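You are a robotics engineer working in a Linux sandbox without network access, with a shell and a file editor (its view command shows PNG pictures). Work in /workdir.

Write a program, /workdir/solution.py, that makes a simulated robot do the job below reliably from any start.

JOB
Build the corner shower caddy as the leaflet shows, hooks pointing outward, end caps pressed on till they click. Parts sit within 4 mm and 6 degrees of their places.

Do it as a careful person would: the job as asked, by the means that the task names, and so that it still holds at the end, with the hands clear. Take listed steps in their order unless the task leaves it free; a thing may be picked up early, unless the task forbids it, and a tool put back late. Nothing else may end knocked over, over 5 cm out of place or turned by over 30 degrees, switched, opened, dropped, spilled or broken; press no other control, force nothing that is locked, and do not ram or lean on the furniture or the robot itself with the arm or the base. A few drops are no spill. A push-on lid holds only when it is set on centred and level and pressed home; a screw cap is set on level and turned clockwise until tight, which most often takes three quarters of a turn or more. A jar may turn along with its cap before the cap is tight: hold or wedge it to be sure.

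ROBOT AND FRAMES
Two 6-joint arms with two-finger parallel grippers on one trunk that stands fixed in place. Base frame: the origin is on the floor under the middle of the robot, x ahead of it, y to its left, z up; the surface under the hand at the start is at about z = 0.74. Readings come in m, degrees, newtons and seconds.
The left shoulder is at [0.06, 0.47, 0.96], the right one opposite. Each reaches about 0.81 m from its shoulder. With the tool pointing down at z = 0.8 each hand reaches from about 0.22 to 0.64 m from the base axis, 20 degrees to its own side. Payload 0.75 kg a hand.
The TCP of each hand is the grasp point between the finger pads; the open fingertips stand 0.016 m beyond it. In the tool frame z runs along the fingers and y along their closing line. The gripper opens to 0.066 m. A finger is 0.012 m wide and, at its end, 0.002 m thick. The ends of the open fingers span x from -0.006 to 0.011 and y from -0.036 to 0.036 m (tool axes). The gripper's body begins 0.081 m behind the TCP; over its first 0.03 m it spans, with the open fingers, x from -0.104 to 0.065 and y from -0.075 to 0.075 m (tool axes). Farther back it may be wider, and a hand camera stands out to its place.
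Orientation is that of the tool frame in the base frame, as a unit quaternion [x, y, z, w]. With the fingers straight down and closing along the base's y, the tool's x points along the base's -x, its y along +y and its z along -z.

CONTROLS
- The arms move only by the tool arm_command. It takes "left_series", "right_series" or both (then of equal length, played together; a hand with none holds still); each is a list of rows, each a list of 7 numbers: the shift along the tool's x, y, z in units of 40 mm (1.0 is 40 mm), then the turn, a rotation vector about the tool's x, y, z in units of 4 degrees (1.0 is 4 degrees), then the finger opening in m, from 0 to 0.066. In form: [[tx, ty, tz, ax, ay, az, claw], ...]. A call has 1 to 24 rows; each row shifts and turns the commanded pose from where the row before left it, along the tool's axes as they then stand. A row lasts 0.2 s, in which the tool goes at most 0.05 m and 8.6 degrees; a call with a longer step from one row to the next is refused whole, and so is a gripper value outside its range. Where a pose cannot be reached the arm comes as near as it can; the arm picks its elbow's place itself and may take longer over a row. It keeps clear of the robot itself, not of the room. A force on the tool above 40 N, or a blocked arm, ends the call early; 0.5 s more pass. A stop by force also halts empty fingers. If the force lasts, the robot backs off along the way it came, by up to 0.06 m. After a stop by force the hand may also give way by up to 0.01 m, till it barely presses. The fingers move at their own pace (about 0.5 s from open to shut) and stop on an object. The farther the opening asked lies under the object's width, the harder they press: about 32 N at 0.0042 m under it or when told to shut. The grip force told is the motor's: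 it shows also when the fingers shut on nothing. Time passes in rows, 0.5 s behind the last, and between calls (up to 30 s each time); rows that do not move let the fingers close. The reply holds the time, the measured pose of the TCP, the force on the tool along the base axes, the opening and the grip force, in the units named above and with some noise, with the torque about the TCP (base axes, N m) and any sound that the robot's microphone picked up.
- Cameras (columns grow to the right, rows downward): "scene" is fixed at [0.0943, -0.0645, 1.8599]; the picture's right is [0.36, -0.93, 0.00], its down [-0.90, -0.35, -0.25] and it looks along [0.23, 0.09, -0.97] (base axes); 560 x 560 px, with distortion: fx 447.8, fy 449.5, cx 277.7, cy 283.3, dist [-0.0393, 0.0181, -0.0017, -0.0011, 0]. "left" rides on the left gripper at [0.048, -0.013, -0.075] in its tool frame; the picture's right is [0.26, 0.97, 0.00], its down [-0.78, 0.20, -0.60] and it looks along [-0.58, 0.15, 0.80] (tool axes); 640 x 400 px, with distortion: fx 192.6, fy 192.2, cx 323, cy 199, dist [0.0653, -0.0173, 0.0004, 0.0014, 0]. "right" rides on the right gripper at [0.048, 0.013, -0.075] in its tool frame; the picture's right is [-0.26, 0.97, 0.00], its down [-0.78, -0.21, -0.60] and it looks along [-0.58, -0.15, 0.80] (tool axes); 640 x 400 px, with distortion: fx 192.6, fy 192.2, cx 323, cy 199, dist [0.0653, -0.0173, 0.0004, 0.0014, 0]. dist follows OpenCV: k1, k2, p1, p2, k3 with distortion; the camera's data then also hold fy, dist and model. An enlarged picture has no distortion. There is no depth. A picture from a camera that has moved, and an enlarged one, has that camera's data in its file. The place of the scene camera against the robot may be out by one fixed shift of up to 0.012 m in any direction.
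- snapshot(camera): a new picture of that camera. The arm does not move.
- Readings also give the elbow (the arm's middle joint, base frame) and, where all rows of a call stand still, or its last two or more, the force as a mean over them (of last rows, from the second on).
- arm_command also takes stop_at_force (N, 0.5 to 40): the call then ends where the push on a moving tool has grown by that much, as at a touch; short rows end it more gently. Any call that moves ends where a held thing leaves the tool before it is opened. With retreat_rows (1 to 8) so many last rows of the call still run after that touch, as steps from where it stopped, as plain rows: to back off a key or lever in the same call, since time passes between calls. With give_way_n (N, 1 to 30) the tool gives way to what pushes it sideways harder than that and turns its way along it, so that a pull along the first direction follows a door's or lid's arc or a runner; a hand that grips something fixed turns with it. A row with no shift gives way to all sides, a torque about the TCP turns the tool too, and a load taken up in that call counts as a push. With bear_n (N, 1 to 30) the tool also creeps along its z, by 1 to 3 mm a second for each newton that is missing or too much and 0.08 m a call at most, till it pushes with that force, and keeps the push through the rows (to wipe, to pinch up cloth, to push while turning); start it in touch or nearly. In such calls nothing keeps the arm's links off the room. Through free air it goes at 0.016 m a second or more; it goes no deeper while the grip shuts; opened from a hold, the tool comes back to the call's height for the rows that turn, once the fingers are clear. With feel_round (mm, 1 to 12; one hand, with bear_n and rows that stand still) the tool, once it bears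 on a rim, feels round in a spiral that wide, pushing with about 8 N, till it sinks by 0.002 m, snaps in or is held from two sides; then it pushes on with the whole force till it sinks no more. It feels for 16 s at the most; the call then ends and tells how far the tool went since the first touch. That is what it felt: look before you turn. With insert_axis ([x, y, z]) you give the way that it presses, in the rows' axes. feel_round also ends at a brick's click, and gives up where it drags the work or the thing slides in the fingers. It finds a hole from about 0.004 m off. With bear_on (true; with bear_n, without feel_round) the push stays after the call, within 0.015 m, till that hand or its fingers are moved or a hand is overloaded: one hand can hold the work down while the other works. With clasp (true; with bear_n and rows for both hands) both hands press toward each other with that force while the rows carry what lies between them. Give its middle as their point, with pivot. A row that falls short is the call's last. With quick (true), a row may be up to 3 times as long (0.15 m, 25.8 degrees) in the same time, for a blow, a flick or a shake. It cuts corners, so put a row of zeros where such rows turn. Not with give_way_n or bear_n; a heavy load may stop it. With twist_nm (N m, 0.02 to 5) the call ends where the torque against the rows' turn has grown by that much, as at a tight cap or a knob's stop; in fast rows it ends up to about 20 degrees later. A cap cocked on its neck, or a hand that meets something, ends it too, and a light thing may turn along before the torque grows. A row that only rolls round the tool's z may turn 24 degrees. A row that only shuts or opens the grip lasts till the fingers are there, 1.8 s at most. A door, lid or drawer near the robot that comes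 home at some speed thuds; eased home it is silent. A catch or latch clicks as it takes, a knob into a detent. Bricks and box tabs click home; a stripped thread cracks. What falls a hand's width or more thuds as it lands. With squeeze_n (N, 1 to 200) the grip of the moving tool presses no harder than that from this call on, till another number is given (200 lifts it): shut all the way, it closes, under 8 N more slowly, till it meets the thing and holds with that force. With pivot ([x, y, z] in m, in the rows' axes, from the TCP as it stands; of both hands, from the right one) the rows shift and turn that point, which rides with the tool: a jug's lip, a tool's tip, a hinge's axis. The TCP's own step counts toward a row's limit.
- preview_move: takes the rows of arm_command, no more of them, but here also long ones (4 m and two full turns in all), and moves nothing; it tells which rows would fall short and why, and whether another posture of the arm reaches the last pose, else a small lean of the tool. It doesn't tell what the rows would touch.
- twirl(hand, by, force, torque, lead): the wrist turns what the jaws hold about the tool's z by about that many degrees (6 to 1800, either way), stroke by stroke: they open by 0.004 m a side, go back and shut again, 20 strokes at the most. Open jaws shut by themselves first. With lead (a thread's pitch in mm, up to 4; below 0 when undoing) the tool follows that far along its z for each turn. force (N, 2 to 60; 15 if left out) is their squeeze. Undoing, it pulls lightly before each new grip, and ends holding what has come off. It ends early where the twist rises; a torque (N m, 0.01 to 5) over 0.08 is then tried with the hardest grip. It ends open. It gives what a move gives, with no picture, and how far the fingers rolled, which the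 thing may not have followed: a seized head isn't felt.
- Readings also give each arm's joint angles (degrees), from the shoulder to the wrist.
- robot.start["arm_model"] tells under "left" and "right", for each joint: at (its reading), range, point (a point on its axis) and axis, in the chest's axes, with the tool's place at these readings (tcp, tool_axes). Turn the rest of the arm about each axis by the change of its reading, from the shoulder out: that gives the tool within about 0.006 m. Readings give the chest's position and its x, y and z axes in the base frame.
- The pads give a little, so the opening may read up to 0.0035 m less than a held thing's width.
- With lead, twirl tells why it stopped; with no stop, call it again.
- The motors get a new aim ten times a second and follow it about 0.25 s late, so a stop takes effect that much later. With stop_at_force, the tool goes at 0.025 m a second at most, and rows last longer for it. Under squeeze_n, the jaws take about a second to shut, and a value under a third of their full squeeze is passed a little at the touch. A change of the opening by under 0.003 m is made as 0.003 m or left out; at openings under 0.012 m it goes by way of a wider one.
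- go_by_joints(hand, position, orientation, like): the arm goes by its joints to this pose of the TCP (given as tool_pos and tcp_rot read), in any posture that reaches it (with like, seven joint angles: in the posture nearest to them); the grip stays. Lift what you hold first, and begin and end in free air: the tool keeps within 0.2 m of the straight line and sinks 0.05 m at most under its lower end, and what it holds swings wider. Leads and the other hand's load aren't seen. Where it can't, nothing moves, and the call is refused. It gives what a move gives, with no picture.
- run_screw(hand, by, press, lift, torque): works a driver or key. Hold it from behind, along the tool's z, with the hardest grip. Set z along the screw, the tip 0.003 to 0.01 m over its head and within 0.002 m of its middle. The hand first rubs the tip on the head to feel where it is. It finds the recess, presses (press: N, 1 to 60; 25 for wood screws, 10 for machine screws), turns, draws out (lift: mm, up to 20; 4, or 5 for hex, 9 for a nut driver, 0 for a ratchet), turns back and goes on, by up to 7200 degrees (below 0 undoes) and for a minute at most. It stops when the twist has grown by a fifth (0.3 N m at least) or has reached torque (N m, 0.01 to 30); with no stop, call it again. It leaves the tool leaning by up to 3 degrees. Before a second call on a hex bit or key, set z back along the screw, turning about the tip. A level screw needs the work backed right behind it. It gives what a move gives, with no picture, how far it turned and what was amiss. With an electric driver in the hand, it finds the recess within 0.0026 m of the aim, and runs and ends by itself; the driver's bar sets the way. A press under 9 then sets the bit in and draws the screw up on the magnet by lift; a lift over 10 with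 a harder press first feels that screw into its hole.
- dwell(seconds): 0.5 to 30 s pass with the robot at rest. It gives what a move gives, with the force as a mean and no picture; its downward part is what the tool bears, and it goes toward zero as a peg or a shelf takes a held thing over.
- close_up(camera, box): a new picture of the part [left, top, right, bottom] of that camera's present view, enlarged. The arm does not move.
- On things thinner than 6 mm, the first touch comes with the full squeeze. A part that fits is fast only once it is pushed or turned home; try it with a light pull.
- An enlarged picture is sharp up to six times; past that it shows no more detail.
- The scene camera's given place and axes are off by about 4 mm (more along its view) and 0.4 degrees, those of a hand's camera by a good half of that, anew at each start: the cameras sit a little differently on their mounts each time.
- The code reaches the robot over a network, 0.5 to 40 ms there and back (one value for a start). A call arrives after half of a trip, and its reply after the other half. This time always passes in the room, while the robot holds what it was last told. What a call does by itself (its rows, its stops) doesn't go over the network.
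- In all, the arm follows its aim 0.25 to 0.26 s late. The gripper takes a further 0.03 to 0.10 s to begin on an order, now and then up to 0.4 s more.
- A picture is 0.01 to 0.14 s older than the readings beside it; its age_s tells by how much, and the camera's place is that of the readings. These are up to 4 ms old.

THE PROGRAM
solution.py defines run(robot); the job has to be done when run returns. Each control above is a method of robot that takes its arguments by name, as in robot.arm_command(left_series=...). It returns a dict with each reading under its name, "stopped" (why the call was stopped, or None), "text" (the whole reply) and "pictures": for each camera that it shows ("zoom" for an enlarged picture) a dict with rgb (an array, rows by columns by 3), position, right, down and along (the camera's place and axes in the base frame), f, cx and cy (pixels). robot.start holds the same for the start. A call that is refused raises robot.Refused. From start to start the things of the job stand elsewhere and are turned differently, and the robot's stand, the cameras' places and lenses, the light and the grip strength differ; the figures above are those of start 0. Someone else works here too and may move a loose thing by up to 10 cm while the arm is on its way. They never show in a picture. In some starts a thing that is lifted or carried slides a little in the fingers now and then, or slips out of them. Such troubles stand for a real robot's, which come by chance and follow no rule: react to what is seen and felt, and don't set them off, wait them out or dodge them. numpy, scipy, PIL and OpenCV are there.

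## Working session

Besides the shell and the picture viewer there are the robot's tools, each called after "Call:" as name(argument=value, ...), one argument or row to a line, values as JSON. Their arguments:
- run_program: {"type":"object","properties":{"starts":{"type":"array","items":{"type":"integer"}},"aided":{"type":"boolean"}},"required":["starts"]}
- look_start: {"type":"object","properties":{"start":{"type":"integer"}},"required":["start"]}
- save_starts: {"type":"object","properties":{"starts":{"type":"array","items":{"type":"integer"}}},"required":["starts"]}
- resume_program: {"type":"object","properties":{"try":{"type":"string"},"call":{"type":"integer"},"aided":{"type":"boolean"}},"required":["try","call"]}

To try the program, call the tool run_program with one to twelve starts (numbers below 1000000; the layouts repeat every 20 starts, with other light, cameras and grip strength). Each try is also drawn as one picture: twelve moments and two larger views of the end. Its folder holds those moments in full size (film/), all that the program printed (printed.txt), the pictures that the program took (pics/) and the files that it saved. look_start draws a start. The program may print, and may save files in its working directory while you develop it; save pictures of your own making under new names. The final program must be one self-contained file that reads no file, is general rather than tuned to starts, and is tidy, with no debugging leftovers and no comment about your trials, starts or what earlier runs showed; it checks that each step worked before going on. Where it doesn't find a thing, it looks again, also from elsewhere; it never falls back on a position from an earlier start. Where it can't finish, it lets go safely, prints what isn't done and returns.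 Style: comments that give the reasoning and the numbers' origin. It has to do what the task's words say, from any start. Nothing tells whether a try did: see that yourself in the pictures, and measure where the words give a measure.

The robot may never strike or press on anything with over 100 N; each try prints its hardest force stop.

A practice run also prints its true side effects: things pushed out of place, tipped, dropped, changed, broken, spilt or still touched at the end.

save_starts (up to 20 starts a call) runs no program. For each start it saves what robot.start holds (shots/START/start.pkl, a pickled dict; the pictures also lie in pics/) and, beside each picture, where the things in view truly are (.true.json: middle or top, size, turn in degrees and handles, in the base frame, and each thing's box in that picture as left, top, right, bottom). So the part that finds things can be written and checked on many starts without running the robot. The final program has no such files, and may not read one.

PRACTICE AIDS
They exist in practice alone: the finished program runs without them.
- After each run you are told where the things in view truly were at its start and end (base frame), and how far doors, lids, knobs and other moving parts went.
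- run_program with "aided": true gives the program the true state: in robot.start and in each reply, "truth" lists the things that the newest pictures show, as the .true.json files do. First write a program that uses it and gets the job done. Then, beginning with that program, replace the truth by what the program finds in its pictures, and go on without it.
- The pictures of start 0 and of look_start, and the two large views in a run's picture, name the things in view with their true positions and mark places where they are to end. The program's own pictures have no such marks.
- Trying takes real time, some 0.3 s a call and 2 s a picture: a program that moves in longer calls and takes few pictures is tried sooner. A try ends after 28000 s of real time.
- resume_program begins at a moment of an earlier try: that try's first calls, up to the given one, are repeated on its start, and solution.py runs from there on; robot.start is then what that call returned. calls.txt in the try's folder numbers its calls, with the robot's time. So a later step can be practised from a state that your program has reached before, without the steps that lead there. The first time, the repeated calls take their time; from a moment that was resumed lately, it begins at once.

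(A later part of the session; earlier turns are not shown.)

```bash
cd /workdir && cat dev/s6_task.py | sed -n 1,520p
```

```text
# ---------------------------------------------------------------------------
# Handling: ways to hold each part, and picking it up and setting it down
# ---------------------------------------------------------------------------

# A held part may slide and swivel along the pads, but hardly across them.
IN_GRIP = np.array([2.5 * MM, 0.6 * MM, 2.5 * MM, 2 * DEG, 5 * DEG, 2 * DEG])


class Hold:
    """A way to hold a part: the tool's pose on it, how wide it is there, and how far to open on the way."""

    def __init__(self, pinch, width, opening, cost, makeshift=False, give=5.0):
        self.tool, self.width, self.opening = pinch @ inv(PINCH), width, min(opening, WIDE_OPEN)
        self.cost, self.makeshift = cost, makeshift
        self.readings = max(1.0, width - give), width + give / 6  # of the opening, once the thing is held
        self.text = ((pinch[:3, 3] / MM).round(), round(180 - tilt_of(pinch)), width)  #D


def pinch_at(x, y, tips, heading, tilt):
    """The fingers close level, over (x, y) of a part, and their tips come down to the given height on it.
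    A tilt gives reach and lets the camera see under the part."""
    return aimed(np.array([x, y, tips + 6 * np.cos(tilt * DEG) + 7 * abs(np.sin(tilt * DEG))]) * MM, heading, tilt)


def holds(thing):
    """The holds from above, by which a thing can be set in its place."""
    name, found = thing.name, []

    def add(x, y, tips, heading, width, opening, best_tilt, cost=0.0, tilts=range(-20, 61, 10)):
        found.extend(Hold(pinch_at(x, y, tips, heading, tilt), width, opening, cost + ((tilt - best_tilt) / 20) ** 2)
                     for tilt in tilts)

    if name in ("base", "hook shelf", "soap shelf"):
        # By a straight wall, 80 mm from the corner, where that passes nearest to the tray's centre
        # of mass. A base that stands far off can also be taken nearer to its front.
        for side in (1, -1):
            wall = shift(0, TRAY_CORNER) @ turn("z", 45 * side) @ shift(-side * TRAY_WALL / 2)
            for along in (80, 125) if name == "base" else (80,):
                x, y, _ = apply(wall, [0, -along * MM, 0]) / MM
                tips = TRAY_FLOOR + 2 + (BASE_FEET if name == "base" else 0)
                add(x, y, tips, 90 + 45 * side, TRAY_WALL, 18, 20, (along - 80) / 15)
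    elif name.endswith("leg"):
        add(0, 0, thing.height - SPIGOT - 32, 0, 20, 36, 30, tilts=range(10, 61, 10))
    elif name == "end cap":
        add(0, 0, 14, 0, 22, 36, 25)
    elif name == "hook":
        # By the upper part of its head, well clear of the post on which it stands.
        add(0, -5, 3.5, 90, 14, 28, 10, tilts=range(-30, 61, 10))
        for side in (1, -1):
            add(0, -5, 3.5, 90 - 90 * side, 22, 36, 10, tilts=range(0, 41, 10))
    elif name == "brush pot":
        add(0, 0, 45, 0, 51, WIDE_OPEN, 25)
    elif name == "drain grid":
        # By the ends of a fin. The farther off the middle, the more room is left beside the pot.
        for fin in (4.7, 14.2, 23.6):
            add(-fin, 0, 16.5, 0, 46, 58, 25, fin / 10)
        add(-14.2, 0, 18.5, 0, 46, 58, 25, 6)  # high enough to lift it out of its pan again
    elif name == "soap":
        for back in (0, 8, 16):
            add(-back, 0, 3.5, 0, 40, 54, 25, back / 10)
    else:
        add(0, 0, 9, 0, 56, WIDE_OPEN, 20)
    return found


def makeshift_holds(thing):
    """Holds for a thing that has toppled. They leave its top free, for the other hand to take it by."""
    # Where the pinch is, the fingers' heading, and how wide the thing is there.
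    grips = {"long leg": [(0, 0, 45, 0, 20)], "short leg": [(0, 0, 22, 0, 20)], "end cap": [(0, 0, 5.5, 0, 20)],
             "brush pot": [(0, 0, 18, 0, 47)], "drain grid": [(-25, 0, 5, 0, 46)],
             # By the sides of its shank, heel or toe, or else across its crook.
             "hook": [(0, *at, heading, 10) for at in ((-13.5, -21), (-14.5, -30), (-30, -29)) for heading in (90, -90)]
             + [(x, -22.4, -27, heading, 22.5) for x, heading in ((-3, 0), (3, 180))]}
    return [Hold(aimed(np.array(at) * MM, heading, tilt) @ turn("z", roll), width, width + 12,
                 ((tilt - 80) / 25) ** 2, makeshift=True)
            for *at, heading, width in grips.get(thing.name, []) for tilt in range(70, 151, 10) for roll in (0, 180)]


def rough_holds(thing):
    """Pinches from above, about level with the middle of a thing as it happens to lie, where it does not
    taper. The narrower it is there, the less it will swivel."""
    cloud, found = apply(thing.T, surface(thing.solids, 2)), []
    for heading, tilt, up, along in product(range(0, 360, 15), (0, 25), (0, 3, 6), (-12, 0, 12)):
        pinch = aimed(cloud.mean(0) + (turn("z", heading) @ shift(along, 0, up))[:3, 3], heading, tilt)
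        x, y, z = apply(inv(pinch), cloud).T / MM
        inner, outer = (y[(np.abs(x) < half) & (z < half)] for half in (4, 7))
        if len(inner) and 8 < np.ptp(outer) < min(57, np.ptp(inner) + 1):
            width = np.ptp(outer)
            found.append(Hold(inv(thing.T) @ pinch @ shift(0, outer.min() + width / 2), width, width + 10,
                              width / 4 + abs(along) / 8 + up / 3 + tilt / 25, give=12))
    return found


def pushes(thing):
    """Ways to press on a cap, its round top between the fingertips, or on a shelf beside its highest post."""
    if thing.name == "end cap":
        return [Hold(pinch_at(-9 * np.sin(tilt * DEG), 0, thing.height - 1 - tilt / 10, 0, tilt), 3, 8, tilt ** 2 / 100)
                for tilt in range(0, 41, 5)]
    post = np.array(max(POSTS, key=lambda post: thing.T[2, :2] @ post))
    return [Hold(pinch_at(*(post - 30 * unit(post)), TRAY_FLOOR + 2, heading, tilt), 0, 0, (tilt / 20) ** 2)
            for heading in range(0, 360, 30) for tilt in range(0, 41, 10)]


def nudges(thing, way):
    """Poses of the tool from which shut fingers slide a thing this way: just inside its rim, or else just behind it."""
    rim = cKDTree(apply(thing.T, thing.cloud[thing.cloud[:, 2] > 0.014]))
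    start, tips = apply(thing.T, thing.middle * [1, 1, 0]), finger_cloud(0)[::3]
    hollow = rim.query(start + 0.014 * UP)[0] > 0.02
    for heading, tilt in product(range(0, 360, 30), (0, 15, 30, 45)):
        # The seats in a tray stand up to 12 mm high.
        T = pose(start - 0.1 * way * (not hollow)) @ pinch_at(0, 0, 12 if hollow else 6, heading, tilt) @ inv(PINCH)
        for _ in range(6):
            T = shift(*way * (rim.query(apply(T, tips))[0].min() / MM - 6)) @ T
        if hollow or way @ T[:3, 0] > -0.2:  # else the fingers hide the thing from their camera
            yield T


def slides_freely(thing, goal, obstacles):
    """Whether a thing gets to a goal along the table without closing in on anything."""
    gaps = [gap_to(obstacles, apply(between(thing.T, goal, k / 11), thing.cloud[::3]), 8) for k in range(12)]
    return min(gaps) > gaps[0] - 2


def overlap(thing, T):
    """How far (mm) the fingertips of a tool at T reach down beside a thing."""
    return max(0.0, apply(thing.T, thing.cloud)[:, 2].max() - apply(T, finger_cloud(0))[:, 2].min()) / MM


class Place:
    """Where one of some like things belongs: on what fills another place, or else on the table.
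    The thing enters its seat by depth (mm). With a drop (mm) it is let go at least so far
    above that, and with the fingertips clear of the seat's rim."""

    def __init__(self, things, on, local, depth=0.0, drop=0.0):
        self.things, self.on, self.local, self.depth, self.drop = things, on, local, depth, drop
        self.thing, self.done = None, False

    @property
    def T(self):
        if not self.on:
            return self.local
        # What was dropped into its seat has play there. Half of that is made up for.
        support = self.on.thing.T
        play = (self.on.T - support)[:3, 3] * [1, 1, 0] * bool(self.on.drop)
        return pose(play / 2) @ support @ self.local

    def take(self, thing, done):
        self.thing, self.done = thing, done

    def holds_well(self, thing):
        """Well within the job's 4 mm and 6 degrees. A leaning shelf is cocked; a hook leans 4 degrees of itself."""
        return np.all(deviation(thing, thing.T, self.T) < [2.5, 3, 2 if "shelf" in thing.name else 5.3, 5])


class Handler:
    def __init__(self, bench):
        self.bench = bench
        self.setbacks = 0  # mishaps since the job last got on

    @staticmethod
    def effort(arm, T, opening, obstacles, height=45.0):
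        """How awkward it is to come down on T from a height (mm): tight, near a joint's limit,
        or bearing on the soft forearm roll."""
        # A plan keeps a little in hand, since a thing never sits in the fingers quite as planned.
        spare = 3 if arm.held else 0
        if abs(T[2, 1]) > (0.7 if arm.held else 0.45):
            return np.inf  # the fingers have to close about level
        ease = min(arm.ease(T), arm.ease(lifted(T, height)) + 6) + spare
        if ease < 1:
            return np.inf
        q = arm.joints_for(T)
        gap = arm.clearance(q, opening) - 4
        for over in (lifted(T, up) for up in (0, 25, 55, 90)):
            gap = min(gap, room(obstacles, apply(over, finger_cloud(opening))),
                      room(obstacles, apply(over, HAND_CLOUD)) - 3)
        return np.inf if gap + spare / 3 < 1.8 else 12 / gap + 15 / (ease + 3) + (q[3] / 90) ** 2 + (q[5] / 120) ** 2

    def best_turn(self, arm, thing, T, tool, opening, obstacles):
        height = max(45, (apply(T, thing.cloud)[:, 2].max() - (T @ tool @ PINCH)[2, 3]) / MM + 30)
        return min(((self.effort(arm, T @ turned @ tool, opening, obstacles, height), turned)
                    for turned in thing.likenesses), key=lambda option: option[0])

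    def choose(self, thing, start, goal, arms, options=None, beside=()):
        """The best arm, hold and turn for taking a thing from one pose, with these clouds beside it, to another.
        After mishaps, chance has a say, so that the same thing is not tried over and over."""
        obstacles, own = self.bench.obstacles(thing), cKDTree(thing.cloud)
        at_start = self.bench.obstacles(thing, beside) if beside else obstacles
        least, best = np.inf, None
        for hold in sorted(options or holds(thing), key=lambda hold: hold.cost):
            if own.query(apply(hold.tool, HAND_CLOUD))[0].min() < 7 * MM:
                continue
            for arm in arms:
                cost, turned = self.best_turn(arm, thing, start, hold.tool, hold.opening, at_start)
                cost += hold.cost + 2 * max(0, self.setbacks - 1) * self.bench.estimate.random.random()
                if cost < least:
                    cost += self.best_turn(arm, thing, goal, hold.tool, hold.width + 5, obstacles)[0]
                if cost < least:
                    least, best = cost, (arm, hold, turned)
        best and dev.note(' choose', thing.name, least, best and (best[0].side, best[1].text))  #D
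        return best

    def approach(self, thing, arm, hold, turned):
        """Look closely at a thing from just above it, and bring the open fingers to it. Returns their goal."""
        bench, was = self.bench, thing.T
        T = was @ turned @ hold.tool
        bench.travel(arm, lifted(T, overlap(thing, T) + 22), hold.opening)
        for doubt in (spread(1.5, 0.2, 0.2, 1.5), spread(5, 2, 3, 4)):
            thing.loosen(doubt)
            views = bench.inspect(thing, [arm])
            dev.look(bench, views, thing, 'pick')  #D
            if bench.agreement(views, [thing]) > (0.56 if thing in bench.trays else 0.62):
                break
        else:
            holder_gone = thing.parent in bench.holders and bench.agreement(views, bench.group(thing.parent)) < 0.4
            if thing is not bench.other(arm).held:
                bench.lose(thing.parent if holder_gone else thing)
            raise Mishap(f"the {thing.name} is not where it was")
        if length(thing.T[:3, 3] - was[:3, 3]) > 0.02:
            raise Mishap(f"the {thing.name} has moved")
        T = thing.T @ turned @ hold.tool
        arm.settle(lifted(T, overlap(thing, T) + 6), PINCH[:3, 3], 1.2)
        for height in np.linspace(overlap(thing, T) + 6, 0, 2 + int(overlap(thing, T) / 16))[1:]:
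            arm.slide(lifted(T, height))
            if arm.miss(T, PINCH[:3, 3])[2] > height + 4.5:
                raise Mishap(f"the fingers met something on their way to the {thing.name}")
        return T

    def pick(self, thing, arm, hold, turned):
        T = self.approach(thing, arm, hold, turned)
        dev.note('  at grasp', arm.miss(T, PINCH[:3, 3]))  #D
        thing.seats = [(thing.parent, thing.T)]
        arm.set_fingers(0)
        dev.note('  width', arm.width, hold.width, arm.miss(T, PINCH[:3, 3]), arm.reply[arm.side + '_gripper_force'])  #D
        if not hold.readings[0] < arm.width < hold.readings[1]:
            arm.set_fingers(hold.opening)
            raise Mishap(f"the fingers missed the {thing.name}")
        # The pads centre the thing and turn it square to them; along them it stays as it was.
        slip = to_vector(inv(arm.hand.T @ PINCH) @ T @ PINCH) * [1, 0, 1, 0, 1, 0]
        arm.grip.put(arm.hand, arm.hand.T @ PINCH @ from_vector(slip), IN_GRIP)
        thing.put(arm.grip, arm.grip.T @ inv(turned @ hold.tool @ PINCH), np.zeros(6))
        arm.held, arm.hold = thing, hold

    def hand_over(self, giver, goal):
        """Hold out upright what was picked up lying, for the other hand to take it from above."""
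        bench, thing, taker = self.bench, giver.held, self.bench.other(giver)
        obstacles, side = bench.obstacles(), np.sign(taker.shoulder[1])
        dev.note('HAND OVER', thing.name)  #D

        def cost(T):
            sunk = lifted(T, -25)  # the arm sags
            if room(obstacles, apply(sunk, thing.cloud)) < 10:
                return np.inf
            return self.effort(giver, giver.tool_for(sunk), giver.width, obstacles) + 5 * T[2, 3]

        def plan_for(T):
            return self.choose(thing, T, goal, [taker], beside=bench.bulk(giver, giver.tool_for(T)))

        offers = sorted((pose((0.42, side * y, z)) @ turn("z", yaw) for y in (0.03, 0.12)
                         for z in np.arange(0.88, 1.13, 0.04) for yaw in range(0, 360, 15)), key=cost)
        offer = next((T for T in offers[:20] if cost(T) < np.inf and plan_for(T)), None)
        if offer is not None:
            dev.note('  offer', offer[:3, 3], cost(offer), giver.joints_for(giver.tool_for(offer)))  #D
            bench.stand_by(taker, offer[:3, 3])
            bench.travel(giver, giver.tool_for(offer))
            giver.settle(giver.tool_for(offer), giver.load_point, 3)
            giver.grip.loosen(IN_GRIP)
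            giver.hand.loosen(np.r_[0 * LASTING, 4 * PASSING])  # little is known about such postures
            views = bench.inspect(thing, bench.arms)
            dev.look(bench, views, thing, 'offer')  #D
        plan = offer is not None and bench.agreement(views, [thing]) > 0.5 and plan_for(thing.T)
        if not plan:
            raise Mishap(f"the {thing.name} cannot be handed over")
        self.pick(thing, *plan)
        giver.held = None
        giver.set_fingers(giver.hold.opening)
        giver.slide(giver.hand.T @ shift(z=-50))

    def let_go(self, arm, on=None):
        """Open as wide as there is room, and draw the fingers up clear of the thing."""
        thing, arm.held = arm.held, None
        thing.put(on, thing.T, spread(2, 2, 2, 3))
        arm.relax()
        obstacles = self.bench.obstacles(without=thing)
        opening = max(arm.width + more for more in (7, 10, 13, 16)
                      if more == 7 or room(obstacles, apply(arm.hand.T, finger_cloud(arm.width + more))) > 2)
        arm.set_fingers(opening)
        for _ in range(2):
            if arm.width < arm.opening - 2:  # the fingertips are caught inside a rim, and would lift it
                arm.set_fingers(0)
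                arm.slide(lifted(arm.hand.T, 5))
                arm.set_fingers(opening)
        arm.slide(lifted(arm.hand.T, overlap(thing, arm.hand.T) + 20))

    @staticmethod
    def lower(arm, T, point, start, end):
        """Lower a point of the tool between two heights over its place at T, till something bears it.
        The joints give, so a few millimetres of lag are a few newtons. Returns the height reached."""
        height = reached = start
        while height > end:
            entered = height < start - 5
            step = min(5.5 if entered else 3, height - end)
            arm.follow([arm.joints_for(lifted(T, height - share * step)) for share in (0.7, 1)])
            height -= step
            reached = arm.miss(T, point)[2]
            dev.note('    lower', height, arm.miss(T, point), arm.reply[arm.side + '_wrist_force'])  #D
            if reached - height > (4 if entered else 2.8):
                break
        return reached

    def coax(self, arm, T, place):
        """Let a hook down into its socket. The shelf tips under a third of a newton there, far less than
        the arm can feel. So the wrist goes round in small circles, which find the hole and keep the pin
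        from binding, and the shelf is watched. Returns whether the hook went in."""
        bench, hook, shelf = self.bench, arm.held, place.on.thing
        angles = np.linspace(0, 4 * np.pi, 13)
        circles = np.pad(np.c_[np.cos(angles), np.sin(angles)], ((0, 1), (3, 1)))
        height, sag = HOOK_PIN + 2, 1.5  # circling also frees the arm's own joints, and lets it sink
        for goal in (10, 5, 1, 0):
            for radius in (0.25, 0.5):  # degrees: 1 and 2 mm at the fingertips
                heights = np.interp(np.arange(len(circles)), [0, 9], [height, goal + sag])
                arm.follow([arm.joints_for(lifted(T, up)) for up in heights] + radius * circles)
                height = heights[-1]
                shelf.loosen(spread(0.3, 1.5, 2.5, 0.3))
                arm.grip.loosen(IN_GRIP / 3)
                views = bench.inspect(shelf, bench.arms, others=[hook])
                sag = np.clip(height - arm.miss(T, arm.load_point)[2], 0, 5)
                dev.look(bench, views, shelf, 'coax')  #D
                dev.note('    coax', goal, radius, arm.miss(T, arm.load_point), tilt_of(shelf.T), deviation(hook, hook.T, place.T))  #D
                if np.all(deviation(hook, hook.T, place.T)[:2] < [2, 1.2]):
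                    return True
                if tilt_of(shelf.T) < 1.3 and bench.agreement(views, [shelf]) > 0.6:
                    break
            else:
                return False
        return deviation(hook, hook.T, place.T)[1] < 3

    def insert(self, arm, T, place):
        if arm.held in self.bench.hooks and place.on:
            return self.coax(arm, T, place)
        tips = (apply(T, finger_cloud(0))[:, 2].min() - place.T[2, 3]) / MM
        drop = place.drop and max(place.drop, place.depth + 3 - max(tips, 1))
        # A cap stops 2 mm short, on its catch.
        return self.lower(arm, T, arm.load_point, place.depth + 3, drop or -2) < drop + 3.5

    def deliver(self, arm, place):
        """Carry the held thing over its place, line it up by eye and lower it into its seat."""
        bench, thing = self.bench, arm.held
        cost, turned = self.best_turn(arm, thing, lifted(place.T, place.drop), inv(thing.T) @ arm.hand.T,
                                      arm.width + 4, bench.obstacles())
        if cost == np.inf:
            raise Mishap(f"the {thing.name} lies awkwardly in the fingers")
        # A hook hangs down farther than its pin, and has to be lined up before it passes the socket.
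        hanging = max(place.depth, (place.T[2, 3] - apply(place.T, thing.cloud)[:, 2].min()) / MM)
        thing.seats[1:] = [(place.on and place.on.thing, place.T @ turned)]
        bench.travel(arm, arm.tool_for(lifted(place.T @ turned, hanging + 20)))
        arm.grip.loosen(IN_GRIP)
        caddy, height, blind = bench.group(bench.base) if place.on else [], hanging + 3, 0
        for attempt in range(8):
            seat = apply(place.T, thing.cloud[thing.cloud[:, 2] < 0.01])
            views = bench.inspect(thing, bench.arms if caddy else [arm], seat, caddy)
            dev.look(bench, views, thing, 'hover')  #D
            if caddy and min(bench.agreement(views, [thing]), bench.agreement(views, caddy)) < 0.5:
                # Either the thing has slid in the fingers, or the caddy has been pushed.
                blind += 1
                if blind > 2:
                    break
                arm.grip.loosen(2.5 * blind * IN_GRIP)
                bench.base.loosen(blind * spread(4, 0, 0, 2))
                continue
            over = lifted(place.T @ turned, height)
            off = deviation(thing, thing.T, over)
            if arm.ease(arm.tool_for(lifted(over, 14))) < -6:
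                raise Mishap(f"the {thing.name} has turned too far in the fingers")
            dev.note('  hover', off, 'grip', to_vector(inv(PINCH) @ arm.grip.anchor @ arm.grip.offset) / spread(1, 1, 1, 1), 'width', arm.width)  #D
            if np.any(off > [0.9, 2, 1, 0.7]):
                arm.settle(arm.tool_for(over), arm.load_point, 0.8 if caddy else 3, fresh=not attempt)
            height = place.depth + 3
            if not caddy or np.all(off < [2, 3, 2, 1.5]):
                if self.insert(arm, arm.tool_for(place.T @ turned), place):
                    return
                arm.settle(arm.tool_for(over), arm.load_point, fresh=False)
            arm.grip.loosen(IN_GRIP / 2)
        raise Mishap(f"the {thing.name} does not go in")

    def press(self, arm, forces):
        """Push straight down, harder and harder, till a snap is heard. Each joint is aimed as far
        beyond its place as it will give under that force; what still strays sideways is taken back."""
        start, stray = arm.hand.T, np.zeros(3)
        give = arm.jacobian(arm.q)[:3].T @ (start[:3, :3].T @ -UP) / STIFFNESS / DEG
        for force in forces:
            if arm.snaps or length(arm.miss(start, PINCH[:3, 3])) > 8:
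                break
            try:
                arm.follow([arm.joints_for(shift(*-stray) @ start) + force * give] * 2)
            except Mishap:
                break  # the robot's own force limit; the fingers have to open before the hand rises
            stray[:2] += 0.7 * arm.miss(start, PINCH[:3, 3])[:2]
            dev.note('    press', force, arm.miss(start, PINCH[:3, 3]), arm.reply[arm.side + '_wrist_force'])  #D


# ---------------------------------------------------------------------------
# The job, in the order of the leaflet
# ---------------------------------------------------------------------------

class Fitter(Handler):
    def __init__(self, bench):
        super().__init__(bench)
        self.site = Place([bench.base], None, None)
        long_legs = [Place(bench.long_legs, self.site, shift(*post, PAD_TOP), PEG_TOP - PAD_TOP) for post in POSTS]
        hook_shelf = Place([bench.hook_shelf], self.site, shift(z=PAD_TOP + LONG_LEG), SPIGOT)
        short_legs = [Place(bench.short_legs, leg, shift(z=LONG_LEG + BUSH_TOP), SPIGOT - BUSH_TOP)
                      for leg in long_legs]
        soap_shelf = Place([bench.soap_shelf], self.site, lifted(hook_shelf.local, BUSH_TOP + SHORT_LEG), SPIGOT)
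        soap_pan = Place([bench.soap_pan], soap_shelf, shift(0, SOAP_SEAT_Y, TRAY_FLOOR), 6)
        # The fingers do not fit between the grid and its pan, so they stop at the pan's rim.
        grid = Place([bench.grid], soap_pan, shift(z=GRID_SEAT), 16, drop=1.5)
        self.places = [
            Place([bench.drip_pan], self.site, shift(0, DRIP_SEAT_Y, BASE_FEET + TRAY_FLOOR), 6),
            *long_legs,
            hook_shelf,
            *(Place(bench.hooks, hook_shelf, socket, HOOK_PIN) for socket in SOCKETS),
            *short_legs,
            soap_shelf,
            *(Place(bench.caps, leg, shift(z=SHORT_LEG + BUSH_TOP), SPIGOT - BUSH_TOP) for leg in short_legs),
            soap_pan,
            Place([bench.pot], soap_shelf, shift(0, POT_SEAT_Y, TRAY_FLOOR), 6),
            grid,
            Place([bench.soap], grid, shift(z=GRID_HEIGHT), 1, drop=0.5)]  # pressed down, it would skid

    def choose_site(self):
        """Where to build: midway between the arms and as near as the table and the large things allow."""
        bench, base = self.bench, self.bench.base
        front = min(apply(thing.T, thing.cloud)[:, 0].min() for thing in bench.things)
        staying = [*bench.holders, bench.hook_shelf, bench.soap_shelf]
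        obstacles = cKDTree(np.concatenate([apply(thing.T, thing.cloud) for thing in staying]))

        def cost(T):
            gaps = [gap_to(obstacles, apply(between(base.T, T, k / 4), base.cloud[::8]), 32) for k in range(1, 5)]
            return (T[0, 3] + 1.3 * abs(T[1, 3])) / MM - 10 * (gaps[-1] + min(20, *gaps))

        nearest = max(0.39, front + 0.09)
        self.site.local = min((pose((nearest + x, y, TABLE_Z)) @ turn("z", -90) for x in np.arange(0, 0.07, 0.01)
                               for y in np.arange(-0.06, 0.061, 0.01)), key=cost)
        dev.note('site', self.site.T[:3, 3] * 1000, cost(self.site.T))  #D

    def in_the_way(self):
        """The cells in which the middle of a small part would hinder the base, or be hard to get at later."""
        base = self.bench.base
        there = apply(self.site.T, base.cloud)
        return footprint(there, 100) | footprint(np.r_[there, apply(base.T, base.cloud)], 60)

    def spots(self, thing, arm, rest):
        """Poses on the free table for a thing that rests this way, the handiest for this arm first."""
        taken = self.bench.off_limits()
        for other in self.bench.standing():
            if other is not thing:
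                taken |= footprint(apply(other.T, other.cloud), 8 + other.height / 4)
        found, forbidden = [], self.in_the_way()
        for yaw in range(0, 360 if tilt_of(rest) > 1 else thing.period or 1, 30):
            # The fingers need 20 mm on each long side.
            shape = stencil(apply(turn("z", yaw) @ rest, np.r_[thing.cloud + [0, 0.02, 0], thing.cloud - [0, 0.02, 0]]))
            free = (cv2.dilate(taken.astype(np.uint8), shape) == 0) & ~forbidden
            for point in PLAN[::2, ::2][free[::2, ::2]]:
                # At half reach and askew to the arm, a thing can be taken with the hand at any tilt.
                cost = (length(point - thing.T[:3, 3]) + 2 * abs(length((point - arm.shoulder)[:2]) - 0.4)
                        + abs(abs(wrap(yaw - arm.bearing(point), 180)) - 55) / 400)
                found.append((cost, point, yaw))
        chosen = []
        for _, point, yaw in sorted(found, key=lambda spot: spot[0]):
            if len(chosen) < 10 and all(length(point - p) > 0.04 or abs(yaw - y) > 50 for p, y in chosen):
                chosen.append((point, yaw))
        return [pose(point) @ turn("z", yaw) @ rest for point, yaw in chosen]

    def set_down(self, arm, T):
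        thing = arm.held
        self.deliver(arm, Place([thing], None, T, 1))
        self.let_go(arm)
        thing.put(None, T, spread(3, 0.2, 0.1, 4))

    def nudge(self, thing):
        """Slide a flat thing that is too far off or hemmed in to where it can be gripped. Returns whether it could."""
        bench, obstacles = self.bench, self.bench.obstacles(thing)
        if thing.height > 30 or np.any(deviation(thing, thing.T, flat(thing.T)) > 5):
            return False
        barred = bench.off_limits() & ~footprint(apply(thing.T, thing.cloud), 30)

        def cost(move):
            gap = gap_to(obstacles, apply(move @ thing.T, thing.cloud[::8]), 50) * MM
            reach = min(length((move @ thing.T)[:2, 3] - arm.shoulder[:2]) for arm in bench.arms)
            return abs(reach - 0.4) - 2 * gap + length(move[:3, 3]) / 3

        moves = [pose(turn("z", angle)[:3, 0] * far) for angle in range(0, 360, 20) for far in (0.03, 0.06, 0.09)]
        for move in sorted(moves, key=cost):
            goal, way = move @ thing.T, unit(move[:3, 3])
            if np.any(footprint(apply(goal, thing.cloud), 0) & barred) or not slides_freely(thing, goal, obstacles):
                continue
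            effort, arm, T = min(((self.effort(arm, T, 0, obstacles) + self.effort(arm, move @ T, 0, obstacles), arm, T)
                                  for T in nudges(thing, way) for arm in bench.arms), key=lambda option: option[0])
            if effort < np.inf and self.choose(thing, goal, goal, bench.arms):
                break
        else:
            return False
        dev.note('NUDGE', thing.name, thing.T[:2, 3], yaw_of(thing.T), goal[:2, 3], arm.side, effort, 180 - tilt_of(T))  #D
        bench.retire(bench.other(arm))
        T = move @ self.approach(thing, arm, Hold(inv(thing.T) @ T @ PINCH, 0, 0, 0), np.eye(4))
        arm.slide(shift(*6 * way) @ T, 6)
        arm.slide(lifted(T, 45))
        thing.put(None, move @ thing.T, np.zeros(6))
        bench.lose(thing)  # it may have slewed
        bench.seek()
        dev.note('NUDGED', thing.name, thing.T[:2, 3], yaw_of(thing.T))  #D
        return True

    def put_aside(self, thing, goal):
        """Stand a thing on a free spot from which it can later be taken to its goal."""
        bench = self.bench
        dev.note('ASIDE', thing.name)  #D
        for arm in sorted(bench.arms, key=lambda arm: length(arm.shoulder - thing.T[:3, 3])):
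```

```bash
cd /workdir && cat dev/s6_task.py | sed -n 520,800p
```

```text
        for arm in sorted(bench.arms, key=lambda arm: length(arm.shoulder - thing.T[:3, 3])):
            for T in self.spots(thing, arm, thing.rests()[0]) if self.choose(thing, thing.T, thing.T, [arm]) else ():
                plan = self.choose(thing, thing.T, T, [arm])
                if plan and (goal is None or self.choose(thing, T, goal, bench.arms)):
                    dev.note('  spot', T[:3, 3], yaw_of(T), T[2, :3], goal is None)  #D
                    bench.retire(bench.other(arm))
                    self.pick(thing, *plan)
                    return self.set_down(arm, T)
        if self.nudge(thing):
            return
        plan = thing.fallen and self.choose(thing, thing.T, thing.T, bench.arms, rough_holds(thing))
        if not plan:
            if thing.fallen:
                bench.lose(thing)  # it may not lie as it seemed to
            raise Mishap(f"there is no way to take the {thing.name} where it has to go")
        dev.note('ROUGH', thing.name)  #D
        bench.retire(bench.other(plan[0]))
        self.pick(thing, *plan)
        self.unload(plan[0])
        bench.seek()

    def unload(self, arm):
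        """Set down what the hand holds where that is easiest: upright, or else lying, or else
        leaning towards its underside or just as it is, so that it tips over by itself."""
        bench, thing, obstacles = self.bench, arm.held, self.bench.obstacles()
        bench.retire(bench.other(arm))
        leans = [between(thing.T, flat(thing.T), lean / max(35, tilt_of(thing.T)))[:3, :3] for lean in (35, 0)]
        rests, tool = thing.rests(), inv(thing.T) @ arm.hand.T
        ways = [(0, rests[0])] + [(4, rest) for rest in rests[1:] if apply(rest - rests[0], thing.middle)[2] < MM]
        ways += [(cost, pose(-(thing.cloud @ R[2]).min() * UP, R)) for cost, R in zip((8, 12), leans)]
        cost, tips_over, T = min(((cost + self.best_turn(arm, thing, T, tool, arm.width + 4, obstacles)[0], cost > 4, T)
                                  for cost, rest in ways for T in self.spots(thing, arm, rest)),
                                 key=lambda option: option[0], default=(np.inf, False, None))
        if cost == np.inf:
            raise Mishap(f"there is no room to set the {thing.name} down")
        self.set_down(arm, T)
        if tips_over:
            bench.lose(thing)

    def draw_base(self):
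        """The arms cannot work on the base where it stands. It is too heavy to lift by its rim, so the
        small parts are cleared away and it is slid along the table, as far as one hold allows."""
        bench, base = self.bench, self.bench.base
        for thing in (bench.pot, bench.soap, bench.grid, bench.soap_pan, bench.drip_pan):
            if (self.in_the_way() & footprint(thing.T[None, :3, 3], 0)).any():
                return self.put_aside(thing, None)
        dev.note('BASE')  #D
        # Where the straight way is barred, the base is first brought into line behind its site.
        behind, obstacles = pose(((base.T - self.site.T)[0, 3], 0, 0)) @ self.site.T, bench.obstacles(base)
        stop = next((T for T in (self.site.T, behind)
                     if length((T - base.T)[:2, 3]) > 0.02 and slides_freely(base, T, obstacles)), self.site.T)
        for goal in (between(base.T, stop, share) for share in (1, 0.7, 0.4)):
            plan = self.choose(base, base.T, goal, bench.arms)
            if plan:
                break
        else:
            if self.nudge(base):
                return
            raise Mishap("there is no way to hold the base")
        arm = plan[0]
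        bench.stand_by(bench.other(arm), self.site.T[:3, 3])
        self.pick(base, *plan)
        T = arm.tool_for(goal)
        T[2, 3] = arm.hand.T[2, 3]
        arm.slide(T, 10)
        for _ in range(2):
            arm.follow(np.linspace(arm.wish, arm.wish + 0.8 * (arm.joints_for(T) - arm.q), 4)[1:])
        self.let_go(arm)
        base.put(None, flat(base.T), spread(6, 0.2, 0.1, 4))
        self.check_base()
        dev.note('  CHECK base', deviation(base, base.T, self.site.T))  #D

    def check_base(self):
        """See where the base has got to, with all that stands on it. Returns the views."""
        bench, base = self.bench, self.bench.base
        caddy = bench.group(base)
        views = bench.inspect(base, bench.arms, np.concatenate([apply(thing.T, thing.cloud) for thing in caddy]), caddy)
        dev.look(bench, views, base, 'check')  #D
        if max(bench.agreement(views, caddy), bench.agreement(views, [base])) < 0.5:
            if len(caddy) == 1:
                bench.lose(base)
            raise Mishap("the base is not where it should be")
        if np.all(deviation(base, base.T, self.site.T) < [15, 3, 3, 6]):
            self.site.take(base, True)
        return views

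    def fit(self, place):
        """Fetch a thing for this place, and set it in."""
        bench = self.bench
        dev.note('FIT', place.things[0].name)  #D
        arm, goal = next((arm for arm in bench.arms if arm.held), None), lifted(place.T, place.drop)
        if not arm:
            loose = [thing for thing in place.things if all(thing is not other.thing for other in self.places)]
            thing = min(loose, key=lambda thing: (not thing.fallen, length(thing.T[:3, 3] - place.T[:3, 3])))
            if place.holds_well(thing):  # it has slipped out right into its place
                self.watch()
                place.take(thing, thing not in bench.caps)
                return self.check(place)
            plan = self.choose(thing, thing.T, goal, bench.arms)
            if not plan and tilt_of(thing.T) > 30:
                plan = self.choose(thing, thing.T, thing.T, bench.arms, makeshift_holds(thing))
            if not plan:
                return self.put_aside(thing, goal)
            arm = plan[0]
            if self.from_the_middle()[0] is not arm:
                bench.stand_by(bench.other(arm), place.T[:3, 3])
            self.pick(thing, *plan)
            arm.slide(lifted(arm.hand.T, 25), 6)
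        if arm.hold.makeshift:
            return self.hand_over(arm, goal)
        thing, arm.snaps = arm.held, 0
        bench.stand_by(bench.other(arm), place.T[:3, 3])
        self.deliver(arm, place)
        if thing in bench.caps:
            self.press(arm, range(6, 23, 4))  # at more than that, the pads slide down the cap
        place.take(thing, arm.snaps > 0 or thing not in bench.caps)
        self.let_go(arm, place.on.thing)
        if thing in bench.hooks:
            self.check(place.on)
        self.check(place)

    def press_home(self, place):
        """Press from above on a cap that has not yet clicked, or on a shelf that has cocked on its posts."""
        bench, thing = self.bench, place.thing
        dev.note('PRESS HOME', thing.name)  #D
        plan = self.choose(thing, thing.T, thing.T, bench.arms, pushes(thing))
        if not plan:
            raise Mishap(f"there is no way to press on the {thing.name}")
        arm, hold, _ = plan
        bench.stand_by(bench.other(arm), place.T[:3, 3])
        arm.snaps = 0
        self.approach(thing, *plan)
        if thing in bench.caps:
            self.press(arm, range(8, 41, 4))
        else:
            T = place.T @ hold.tool
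            self.lower(arm, T, PINCH[:3, 3], arm.miss(T, PINCH[:3, 3])[2], -5)
        arm.relax()
        arm.slide(lifted(arm.hand.T, overlap(thing, arm.hand.T) + 20))
        self.check(place)
        place.done = arm.snaps > 0 or thing not in bench.caps
        if not place.done:
            raise Mishap("an end cap does not click")

    def check(self, place):
        """See that a thing sits right."""
        bench, thing = self.bench, place.thing
        seated = min((place.T @ turned for turned in thing.likenesses), key=lambda T: abs(yaw_of(inv(T) @ thing.T)))
        bench.base.loosen(spread(1, 0, 0, 0.5))
        for doubt in (spread(1, 2, 1.5, 2), spread(4, 8, 6, 6)):
            thing.put(place.on.thing, seated, doubt)
            views = bench.inspect(thing, bench.arms, others=bench.group(bench.base))
            dev.look(bench, views, thing, 'check')  #D
            if bench.agreement(views, [thing]) > 0.58:
                break
        else:
            bench.lose(thing)
        off = deviation(thing, thing.T, place.T)
        dev.note('  CHECK', thing.name, off)  #D
        if not (thing.known and place.holds_well(thing)):
            # A shelf that has only cocked is first pressed home. All else is fitted afresh.
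            if not (place.done and thing.known and thing in bench.trays and off[0] < 8):
                place.thing = None
            place.done = False
            raise Mishap(f"the {thing.name} does not sit right")

    def from_the_middle(self):
        """Both arms, the one nearer to the caddy first."""
        return sorted(self.bench.arms, key=lambda arm: length(arm.hand.T[:2, 3] - self.bench.base.T[:2, 3]))

    def watch(self):
        """Turn both hands' cameras on the caddy."""
        middle = np.mean([thing.T[:3, 3] for thing in self.bench.group(self.bench.base)], 0)
        for arm in self.from_the_middle():
            self.bench.stand_by(arm, middle + 0.03 * UP)

    def review(self):
        """Look the caddy over from both sides, and look closer at what seems to have left its place."""
        bench = self.bench
        dev.note('REVIEW')  #D
        self.watch()
        bench.base.loosen(spread(3, 0, 0, 1.5) * (1 + self.setbacks) ** 1.5)
        views = self.check_base()
        # The shelves come first, as they carry or hide most of the rest.
        for place in sorted(self.places, key=lambda place: place.thing not in bench.trays):
            if place.done and place.thing.rides_on(bench.base) and place.on.done:
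                share, count = bench.support(views, [place.thing])
                dev.note('   review', place.thing.name, share, count)  #D
                if count[0] > 30 and share[0] < 0.5:
                    self.check(place)

    def recover(self):
        """After a mishap: back off, see what the hands still hold, and find what has gone astray."""
        bench = self.bench
        for arm in sorted(bench.arms, key=lambda arm: -arm.hand.T[2, 3]):
            if arm.held and arm.width < EMPTY:
                bench.lose(arm.held)
                arm.held = None
            elif arm.held is bench.base:
                self.let_go(arm)
                bench.lose(bench.base)
            arm.slide(lifted(arm.hand.T, 30 * (arm.hand.T[2, 3] < 1.17)))
            # A thing that is due gets a second go as it is held, before it is gripped afresh.
            if arm.held and not (self.site.thing and arm.held in self.due().things and self.setbacks % 3):
                self.unload(arm)
        bench.seek()
        if self.site.thing and not any(arm.held for arm in bench.arms):
            self.review()

    def due(self):
        return next((place for place in self.places if not place.done), None)

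    def step(self):
        """Do the next thing that is to be done. Returns whether that was the last."""
        place = self.due()
        dev.snap(self.bench, 'step', self)  #D
        if self.site.local is None:
            self.bench.survey()
            self.choose_site()
        elif not self.site.thing:
            self.draw_base()
        elif not place:
            self.review()
        elif place.thing:
            self.press_home(place)
        else:
            self.fit(place)
        return not place

    def build(self):
        """Work on till the job is done, or has not got on through eight mishaps or two dozen steps."""
        upset, most, idle = False, 0, 0
        while self.setbacks < 8 and idle < 24:
            idle += 1
            try:
                if upset:
                    self.recover()
                    upset = False
                if self.step():
                    return
            except (Mishap, self.bench.robot.Refused) as mishap:
                print("Mishap:", mishap)
                dev.note('MISHAP', mishap)  #D
                self.setbacks += 2 if upset and self.bench.missing() else 1
                upset = True
                dev.snap(self.bench, 'mishap', self)  #D
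            done = sum(place.done for place in [self.site, *self.places])
            if done > most:
                most, idle, self.setbacks = done, 0, 0

    def leave(self):
        """Set down whatever is still held, take the hands clear, and say how things stand."""
        for arm in sorted(self.bench.arms, key=lambda arm: not arm.held):
            try:
                if arm.held is self.bench.base:
                    self.let_go(arm)
                elif arm.held and arm.width > EMPTY:
                    self.unload(arm)
                arm.held = None
                self.bench.retire(arm)
            except (Mishap, self.bench.robot.Refused) as mishap:
                print("Mishap:", mishap)
        undone = [place.things[0].name for place in self.places if not place.done]
        print("Not done: " + ", ".join(undone) if undone else "The caddy is built.")


def run(robot):
    bench = Bench(robot)
    for arm in bench.arms:
        bench.calibrate(arm)
    fitter = Fitter(bench)
    try:
        fitter.build()
    finally:
        fitter.leave()
```

```bash
cd /workdir && cat dev/s2_parts.py; grep -n "grid" runs/039_start58/log.txt | tail -60 | cut -c1-220
```

```text
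# ---------------------------------------------------------------------------
# The kit. Sizes are in millimetres, measured from enlarged pictures of the parts.
# Each part's origin is in the middle of its underside and its z points up.
# ---------------------------------------------------------------------------

TABLE_COLOUR = (140, 126, 100)
STEEL = (150, 150, 150)  # where it glints; elsewhere it mirrors its surroundings
GREY, SLATE, BLACK, WHITE = (92, 96, 98), (66, 66, 66), (32, 32, 32), (180, 180, 175)
TEAL, BLUE, YELLOW = (35, 130, 122), (36, 70, 150), (195, 150, 18)
PINK, ORANGE, WOOD = (185, 118, 135), (190, 90, 22), (140, 102, 62)

# A tray is a quarter circle of 180 mm radius; its corner lies on +y, its arc towards -y.
TRAY_RADIUS, TRAY_CORNER, TRAY_WALL, TRAY_HEIGHT, TRAY_FLOOR = 180.2, 90.0, 3.1, 20.0, 4.0
POSTS = [(0.0, 67.1), (-102.5, -35.5), (102.5, -35.5)]
BASE_FEET, PAD_TOP, PEG_TOP, BUSH_TOP = 2.0, 10.0, 26.0, 8.0
LONG_LEG, SHORT_LEG, SPIGOT = 100.0, 70.0, 24.0
DRIP_SEAT_Y, SOAP_SEAT_Y, POT_SEAT_Y = -30.0, -43.0, 19.0
SOCKETS = [shift(0, TRAY_CORNER) @ turn("z", a) @ shift(0, -188, TRAY_HEIGHT) for a in (-17, 17)]
HOOK_PIN, GRID_SEAT, GRID_HEIGHT, FIN_PITCH = 14.6, 3.9, 25.0, 9.45
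RACK_PLACES = [shift(x, 0, 10) for x in range(-125, 126, 50)]
BOARD_HOOKS = [shift(x, 35, 48.4) @ turn("x", 2) for x in (-30, 30)]
BOARD_CAPS = [shift(x, -34.3, 10) for x in (-46.7, 0, 46.7)]


def tray_outline(inset, radius):
    """The quarter circle, drawn in by inset, with its three corners rounded."""
    angle = np.linspace(-135, -45, 13) * DEG
    corners = np.r_[[[0, 0]], TRAY_RADIUS * np.c_[np.cos(angle), np.sin(angle)]]
    normals = unit(np.roll(corners, -1, 0) - corners)[:, ::-1] * [1, -1]
    points = []
    for corner, before, after in zip(corners, np.roll(normals, 1, 0), normals):
        mitre = (before + after) / (1 + before @ after)
        if before @ after > 0.5:
            points.append([corner - inset * mitre])
        else:
            arc = np.arctan2(before[1], before[0]) + np.linspace(0, np.arccos(before @ after), 5)
            points.append(corner - (inset + radius) * mitre + radius * np.c_[np.cos(arc), np.sin(arc)])
    return np.concatenate(points) + [0, TRAY_CORNER]


def tray(colour, z=0.0):
    outer, inner = tray_outline(0, 8.2), tray_outline(TRAY_WALL, 5)
    return Solid(closed([level(outer, 0), level(outer, TRAY_HEIGHT), level(inner, TRAY_HEIGHT),
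                         level(inner, TRAY_FLOOR)]), colour, shift(z=z))


def pan_seat(pan_length, colour, at):
    """A 6 mm high frame that leaves 0.6 mm round a pan."""
    outer, inner = oblong(pan_length + 9.2, 65.2, 0.3), oblong(pan_length + 1.2, 57.2, 7.3)
    return Solid([level(outer, 0), level(outer, 6), level(inner, 6), level(inner, 0)], colour, at)


def base_solids():
    floor = BASE_FEET + TRAY_FLOOR
    peg = lathe([(12.5, floor), (12.5, PAD_TOP - 0.3), (6, PAD_TOP), (6, PEG_TOP - 1.5), (4.5, PEG_TOP),
                 (0, PEG_TOP)])
    return [tray(GREY, BASE_FEET), pan_seat(110, GREY, shift(0, DRIP_SEAT_Y, floor)),
            *(Solid(peg, GREY, shift(x, y)) for x, y in POSTS)]


def shelf_solids(colour):
    bush = lathe([(12.4, TRAY_FLOOR), (12.4, BUSH_TOP - 0.4), (6.45, BUSH_TOP - 0.4), (6.45, 0)])
    slot = level(oblong(2.8, 33.8, steps=0) + [0, -145.1], TRAY_FLOOR + 0.05)
    return [tray(colour), *(Solid(bush, colour, shift(x, y)) for x, y in POSTS),
            *(Solid([slot, hub(slot)], BLACK, shift(0, TRAY_CORNER) @ turn("z", a)) for a in range(-28, 29, 7))]


def hook_shelf_solids():
    outer, bore = oblong(16, 16.5, steps=0) + [0, 0.75], oblong(8.8, 8.8, steps=0)
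    socket = [level(outer, -16.5), level(outer, -0.7), level(bore, -0.7), level(bore, -16.5)]
    return shelf_solids(TEAL) + [Solid(socket, TEAL, at) for at in SOCKETS]


def soap_shelf_solids():
    ring = lathe([(27.4, 0), (27.4, 6.3), (24.4, 6.3), (24.4, 0)])
    return shelf_solids(WHITE) + [pan_seat(85, WHITE, shift(0, SOAP_SEAT_Y, TRAY_FLOOR)),
                                  Solid(ring, WHITE, shift(0, POT_SEAT_Y, TRAY_FLOOR))]


def leg_solids(height):
    top = height + SPIGOT
    return [Solid(lathe([(0, 0), (10, 0), (10, height - 0.6), (9.4, height), (0, height)]), STEEL),
            Solid(lathe([(5.95, height), (5.95, top - 1.5), (4.5, top), (0, top)]), SLATE)]


def pan_solids(pan_length, height, colour):
    profile = [(4, 0), (1.9, 0.9), (1, 3), (0, height), (2, height), (3, 6), (3.5, 4), (5, 2.5), (7, 2)]
    return [Solid(closed([level(oblong(pan_length - 2 * d, 56 - 2 * d, 8.7 - d), z) for d, z in profile]), colour)]


def hook_solids():
    """The hook's origin is where its pin meets its head; the hook itself points to -y."""
    boxes = [((-7, 7), (-16, 6), (0, 12), 1.9), ((-5, 5), (-15.8, -11.2), (-33.5, 1), 1.1),
             ((-5, 5), (-33.7, -11.2), (-33.5, -29.4), 1.1), ((-5, 5), (-33.7, -29.1), (-33.5, -16.7), 1.1),
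             ((-4, 4), (-4, 4), (-HOOK_PIN, 1), 1.0)]
    return [Solid(block(*box), ORANGE) for box in boxes]


def cap_solids():
    angle = np.arange(-15, 91, 15) * DEG
    knob = zip(10.95 * np.cos(angle), 22.7 + 10.5 * np.sin(angle))
    return [Solid(lathe([(0, 0), (10, 0), (9.55, 13.5), *knob]), BLACK)]


def grid_solids():
    fins = [((x, x + 3.9), (-23, 23), (0, GRID_HEIGHT)) for x in np.arange(-35, 35, FIN_PITCH)]
    rails = [((-35, 35), (y, y + 4), (0, 8)) for y in (-23, 19)]
    return [Solid(block(*box, 0.8), WHITE) for box in fins + rails]


def pot_solids():
    return [Solid(lathe([(0, 0), (22.6, 0), (26, 70), (24, 70), (20.6, 3), (0, 3)], 40), YELLOW)]


def soap_solids():
    return [Solid(block((-31, 31), (-20, 20), (0, 20), 6, 4), PINK)]


def rack_solids():
    return [Solid(block((-145.8, 145.8), (-28, 28), (0, 10), 1), WOOD)]


def board_solids():
    posts = [block((x - 8.3, x + 8.3), (26.5, 43), (10, 48)) for x in (-30, 30)]
    return [Solid(rings, WOOD) for rings in [block((-71, 71), (-52.3, 52.3), (0, 10), 1), *posts]]


# Sections of a finger in tool axes: z, its limits in x, and its limits outward from the opening.
FINGER = [(-81, -15.8, 19.1, 6.5, 25.3), (-60.7, -17.3, 20.6, 7.0, 25.1), (-57, -23.7, 26.1, 6.5, 25.1),
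          (-52, -24.1, 29.6, 6.1, 24.0), (-47, -22.9, 26.3, 5.9, 24.0), (-40.1, -20.4, 19.9, 5.2, 24.0),
          (-27, -15.7, 17.2, 3.95, 20.0), (-10, -9.8, 13.9, 2.3, 12.65), (14.8, -0.9, 9.1, -0.1, 1.5)]
# The rest of the hand as boxes: slide rail, motor, camera, and the bracket opposite the camera.
HAND_BOXES = [((-26, 26), (-76, 76), (-112, -79)), ((-30, 30), (-24, 24), (-215, -112)),
              ((26, 66), (-28, 28), (-100, -70)), ((-108, -30), (-27, 27), (-150, -95))]
HAND = [Solid(block(*box), BLACK) for box in HAND_BOXES]
PINCH = shift(3, 0, 10)  # where things are taken: the fingertips end 6 mm farther on and 7 mm to each side


def finger_solids(opening):
    rings = closed([level([(x1, y1), (x0, y1), (x0, y0), (x1, y0)], z) for z, x0, x1, y0, y1 in FINGER])
    return [Solid(rings, BLACK, np.diag([1.0, side, 1, 1]) @ shift(0, opening / 2)) for side in (1, -1)]


HAND_CLOUD = surface(HAND, 12)
FINGER_CLOUD = surface(finger_solids(0)[:1], 4)


def finger_cloud(opening):
    one = FINGER_CLOUD + [0, opening * MM / 2, 0]
    return np.r_[one, one * [1, -1, 1]]
902:704 1280   truth drain grid [-2.02  7.16 -0.54] yaw 0.06 tilt 0.62 1
904:709 1294    match ['drain grid'] [0.81 0.8  0.72 0.74 0.57]
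905:709 1294   look hover drain grid [0.6 0.9] rest [0.86 0.76]
906:709 1294   truth drain grid [-2.03  7.49 -1.41] yaw 0.08 tilt 0.4 1
911:715 1314    match ['drain grid'] [0.81 0.79 0.72 0.74 0.58]
912:715 1314   look hover drain grid [0.6 0.9] rest [0.87 0.75]
913:715 1314   truth drain grid [-2.67  6.75 -1.28] yaw -0.66 tilt 0.62 1
918:721 1335    match ['drain grid'] [0.81 0.8  0.72 0.75 0.58]
919:721 1336   look hover drain grid [0.6  0.89] rest [0.87 0.76]
920:721 1336   truth drain grid [-1.95  7.1  -1.46] yaw -0.77 tilt 0.62 1
925:727 1355    match ['drain grid'] [0.81 0.8  0.7  0.75 0.58]
926:727 1355   look hover drain grid [0.59 0.9 ] rest [0.87 0.75]
927:727 1355   truth drain grid [-2.65  7.64 -0.77] yaw -0.68 tilt 0.48 0
932:733 1374    match ['drain grid'] [0.81 0.8  0.72 0.74 0.58]
933:733 1374   look hover drain grid [0.62 0.88] rest [0.87 0.75]
934:733 1374   truth drain grid [-2.24  6.96 -1.05] yaw -0.17 tilt 0.89 1
939:741 1397    match ['drain grid'] [0.8  0.8  0.72 0.74 0.59]
940:741 1397   look hover drain grid [0.6  0.88] rest [0.87 0.74]
941:741 1397   truth drain grid [-3.01  7.57 -1.  ] yaw -0.26 tilt 0.71 1
946:747 1415    match ['drain grid'] [0.8  0.8  0.73 0.75 0.58]
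947:747 1416   look hover drain grid [0.6  0.88] rest [0.87 0.74]
948:747 1416   truth drain grid [-2.91  6.97 -0.16] yaw -0.81 tilt 0.43 1
953:751 1428 MISHAP the drain grid does not go in
954:753 1430 FIT drain grid
956:756 1437    match ['drain grid'] [0.8  0.78 0.72 0.72 0.59]
957:756 1438   look hover drain grid [0.59 0.88] rest [0.88 0.76]
958:756 1438   truth drain grid [-2.02  7.22  0.04] yaw 0.39 tilt 0.87 1
960:760 1449    match ['drain grid'] [0.81 0.8  0.72 0.75 0.59]
961:760 1450   look hover drain grid [0.63 0.88] rest [0.87 0.76]
962:760 1450   truth drain grid [-2.56  7.3  -1.14] yaw -0.18 tilt 0.55 1
967:766 1467    match ['drain grid'] [0.81 0.8  0.72 0.75 0.59]
968:766 1467   look hover drain grid [0.61 0.89] rest [0.87 0.75]
969:766 1467   truth drain grid [-2.63  7.53 -0.78] yaw -0.5 tilt 0.84 1
974:772 1484    match ['drain grid'] [0.8  0.8  0.72 0.74 0.59]
975:772 1485   look hover drain grid [0.74 0.84] rest [0.87 0.78]
976:772 1485   truth drain grid [-2.05 -1.83 -0.31] yaw -0.27 tilt 0.61 1
978:775 1494    match ['drain grid'] [0.81 0.76 0.77 0.71 0.71]
979:775 1495   look hover drain grid [0.75 0.82] rest [0.87 0.73]
980:775 1495   truth drain grid [-2.34 -2.21 -0.05] yaw -0.41 tilt 0.91 1
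987:786 1517    match ['drain grid'] [0.87 0.8  0.78 0.76 0.72]
988:786 1517   look check drain grid [0.87 0.96] rest [0.83 0.77]
989:786 1517   truth drain grid [-2.65  1.2   1.11] yaw 0.26 tilt 0.26 0
990:786 1517   CHECK drain grid [3.88 0.62 0.75 0.27]
991:786 1517 MISHAP the drain grid does not sit right
1014:792 1524 FIT drain grid
1015:792 1525  choose drain grid 12.22 ('left', (array([-24.,   0.,  25.]), 30, 46))
1017:794 1530    match ['drain grid'] [0.9  0.78 0.75 0.66 0.67]
1018:794 1530   look pick drain grid [0.9] rest [0.79]
1019:794 1530   truth drain grid [-2.39  1.11  0.89] yaw 0.22 tilt 0.17 0
1024:803 1549    match ['drain grid'] [0.8  0.71 0.72 0.66 0.67]
1025:803 1549   look hover drain grid [0.72 0.9 ] rest [0.76 0.81]
1026:803 1549   truth drain grid [-1.79  0.61  1.61] yaw 0.13 tilt 0.96 1
1028:807 1561    match ['drain grid'] [0.81 0.71 0.72 0.67 0.67]
1029:807 1561   look hover drain grid [0.74 0.95] rest [0.78 0.8 ]
1030:807 1561   truth drain grid [-2.48  0.41  1.87] yaw -0.29 tilt 0.56 0
1037:817 1577    match ['drain grid'] [0.84 0.74 0.77 0.71 0.73]
1038:817 1577   look check drain grid [0.8  0.94] rest [0.82 0.81]
1039:817 1577   truth drain grid [-1.61  0.78  0.74] yaw 0.33 tilt 0.33 0
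1040:817 1577   CHECK drain grid [0.42 0.32 0.33 0.07]
1087:844 1617    review drain grid [0.83] [532.4]
```

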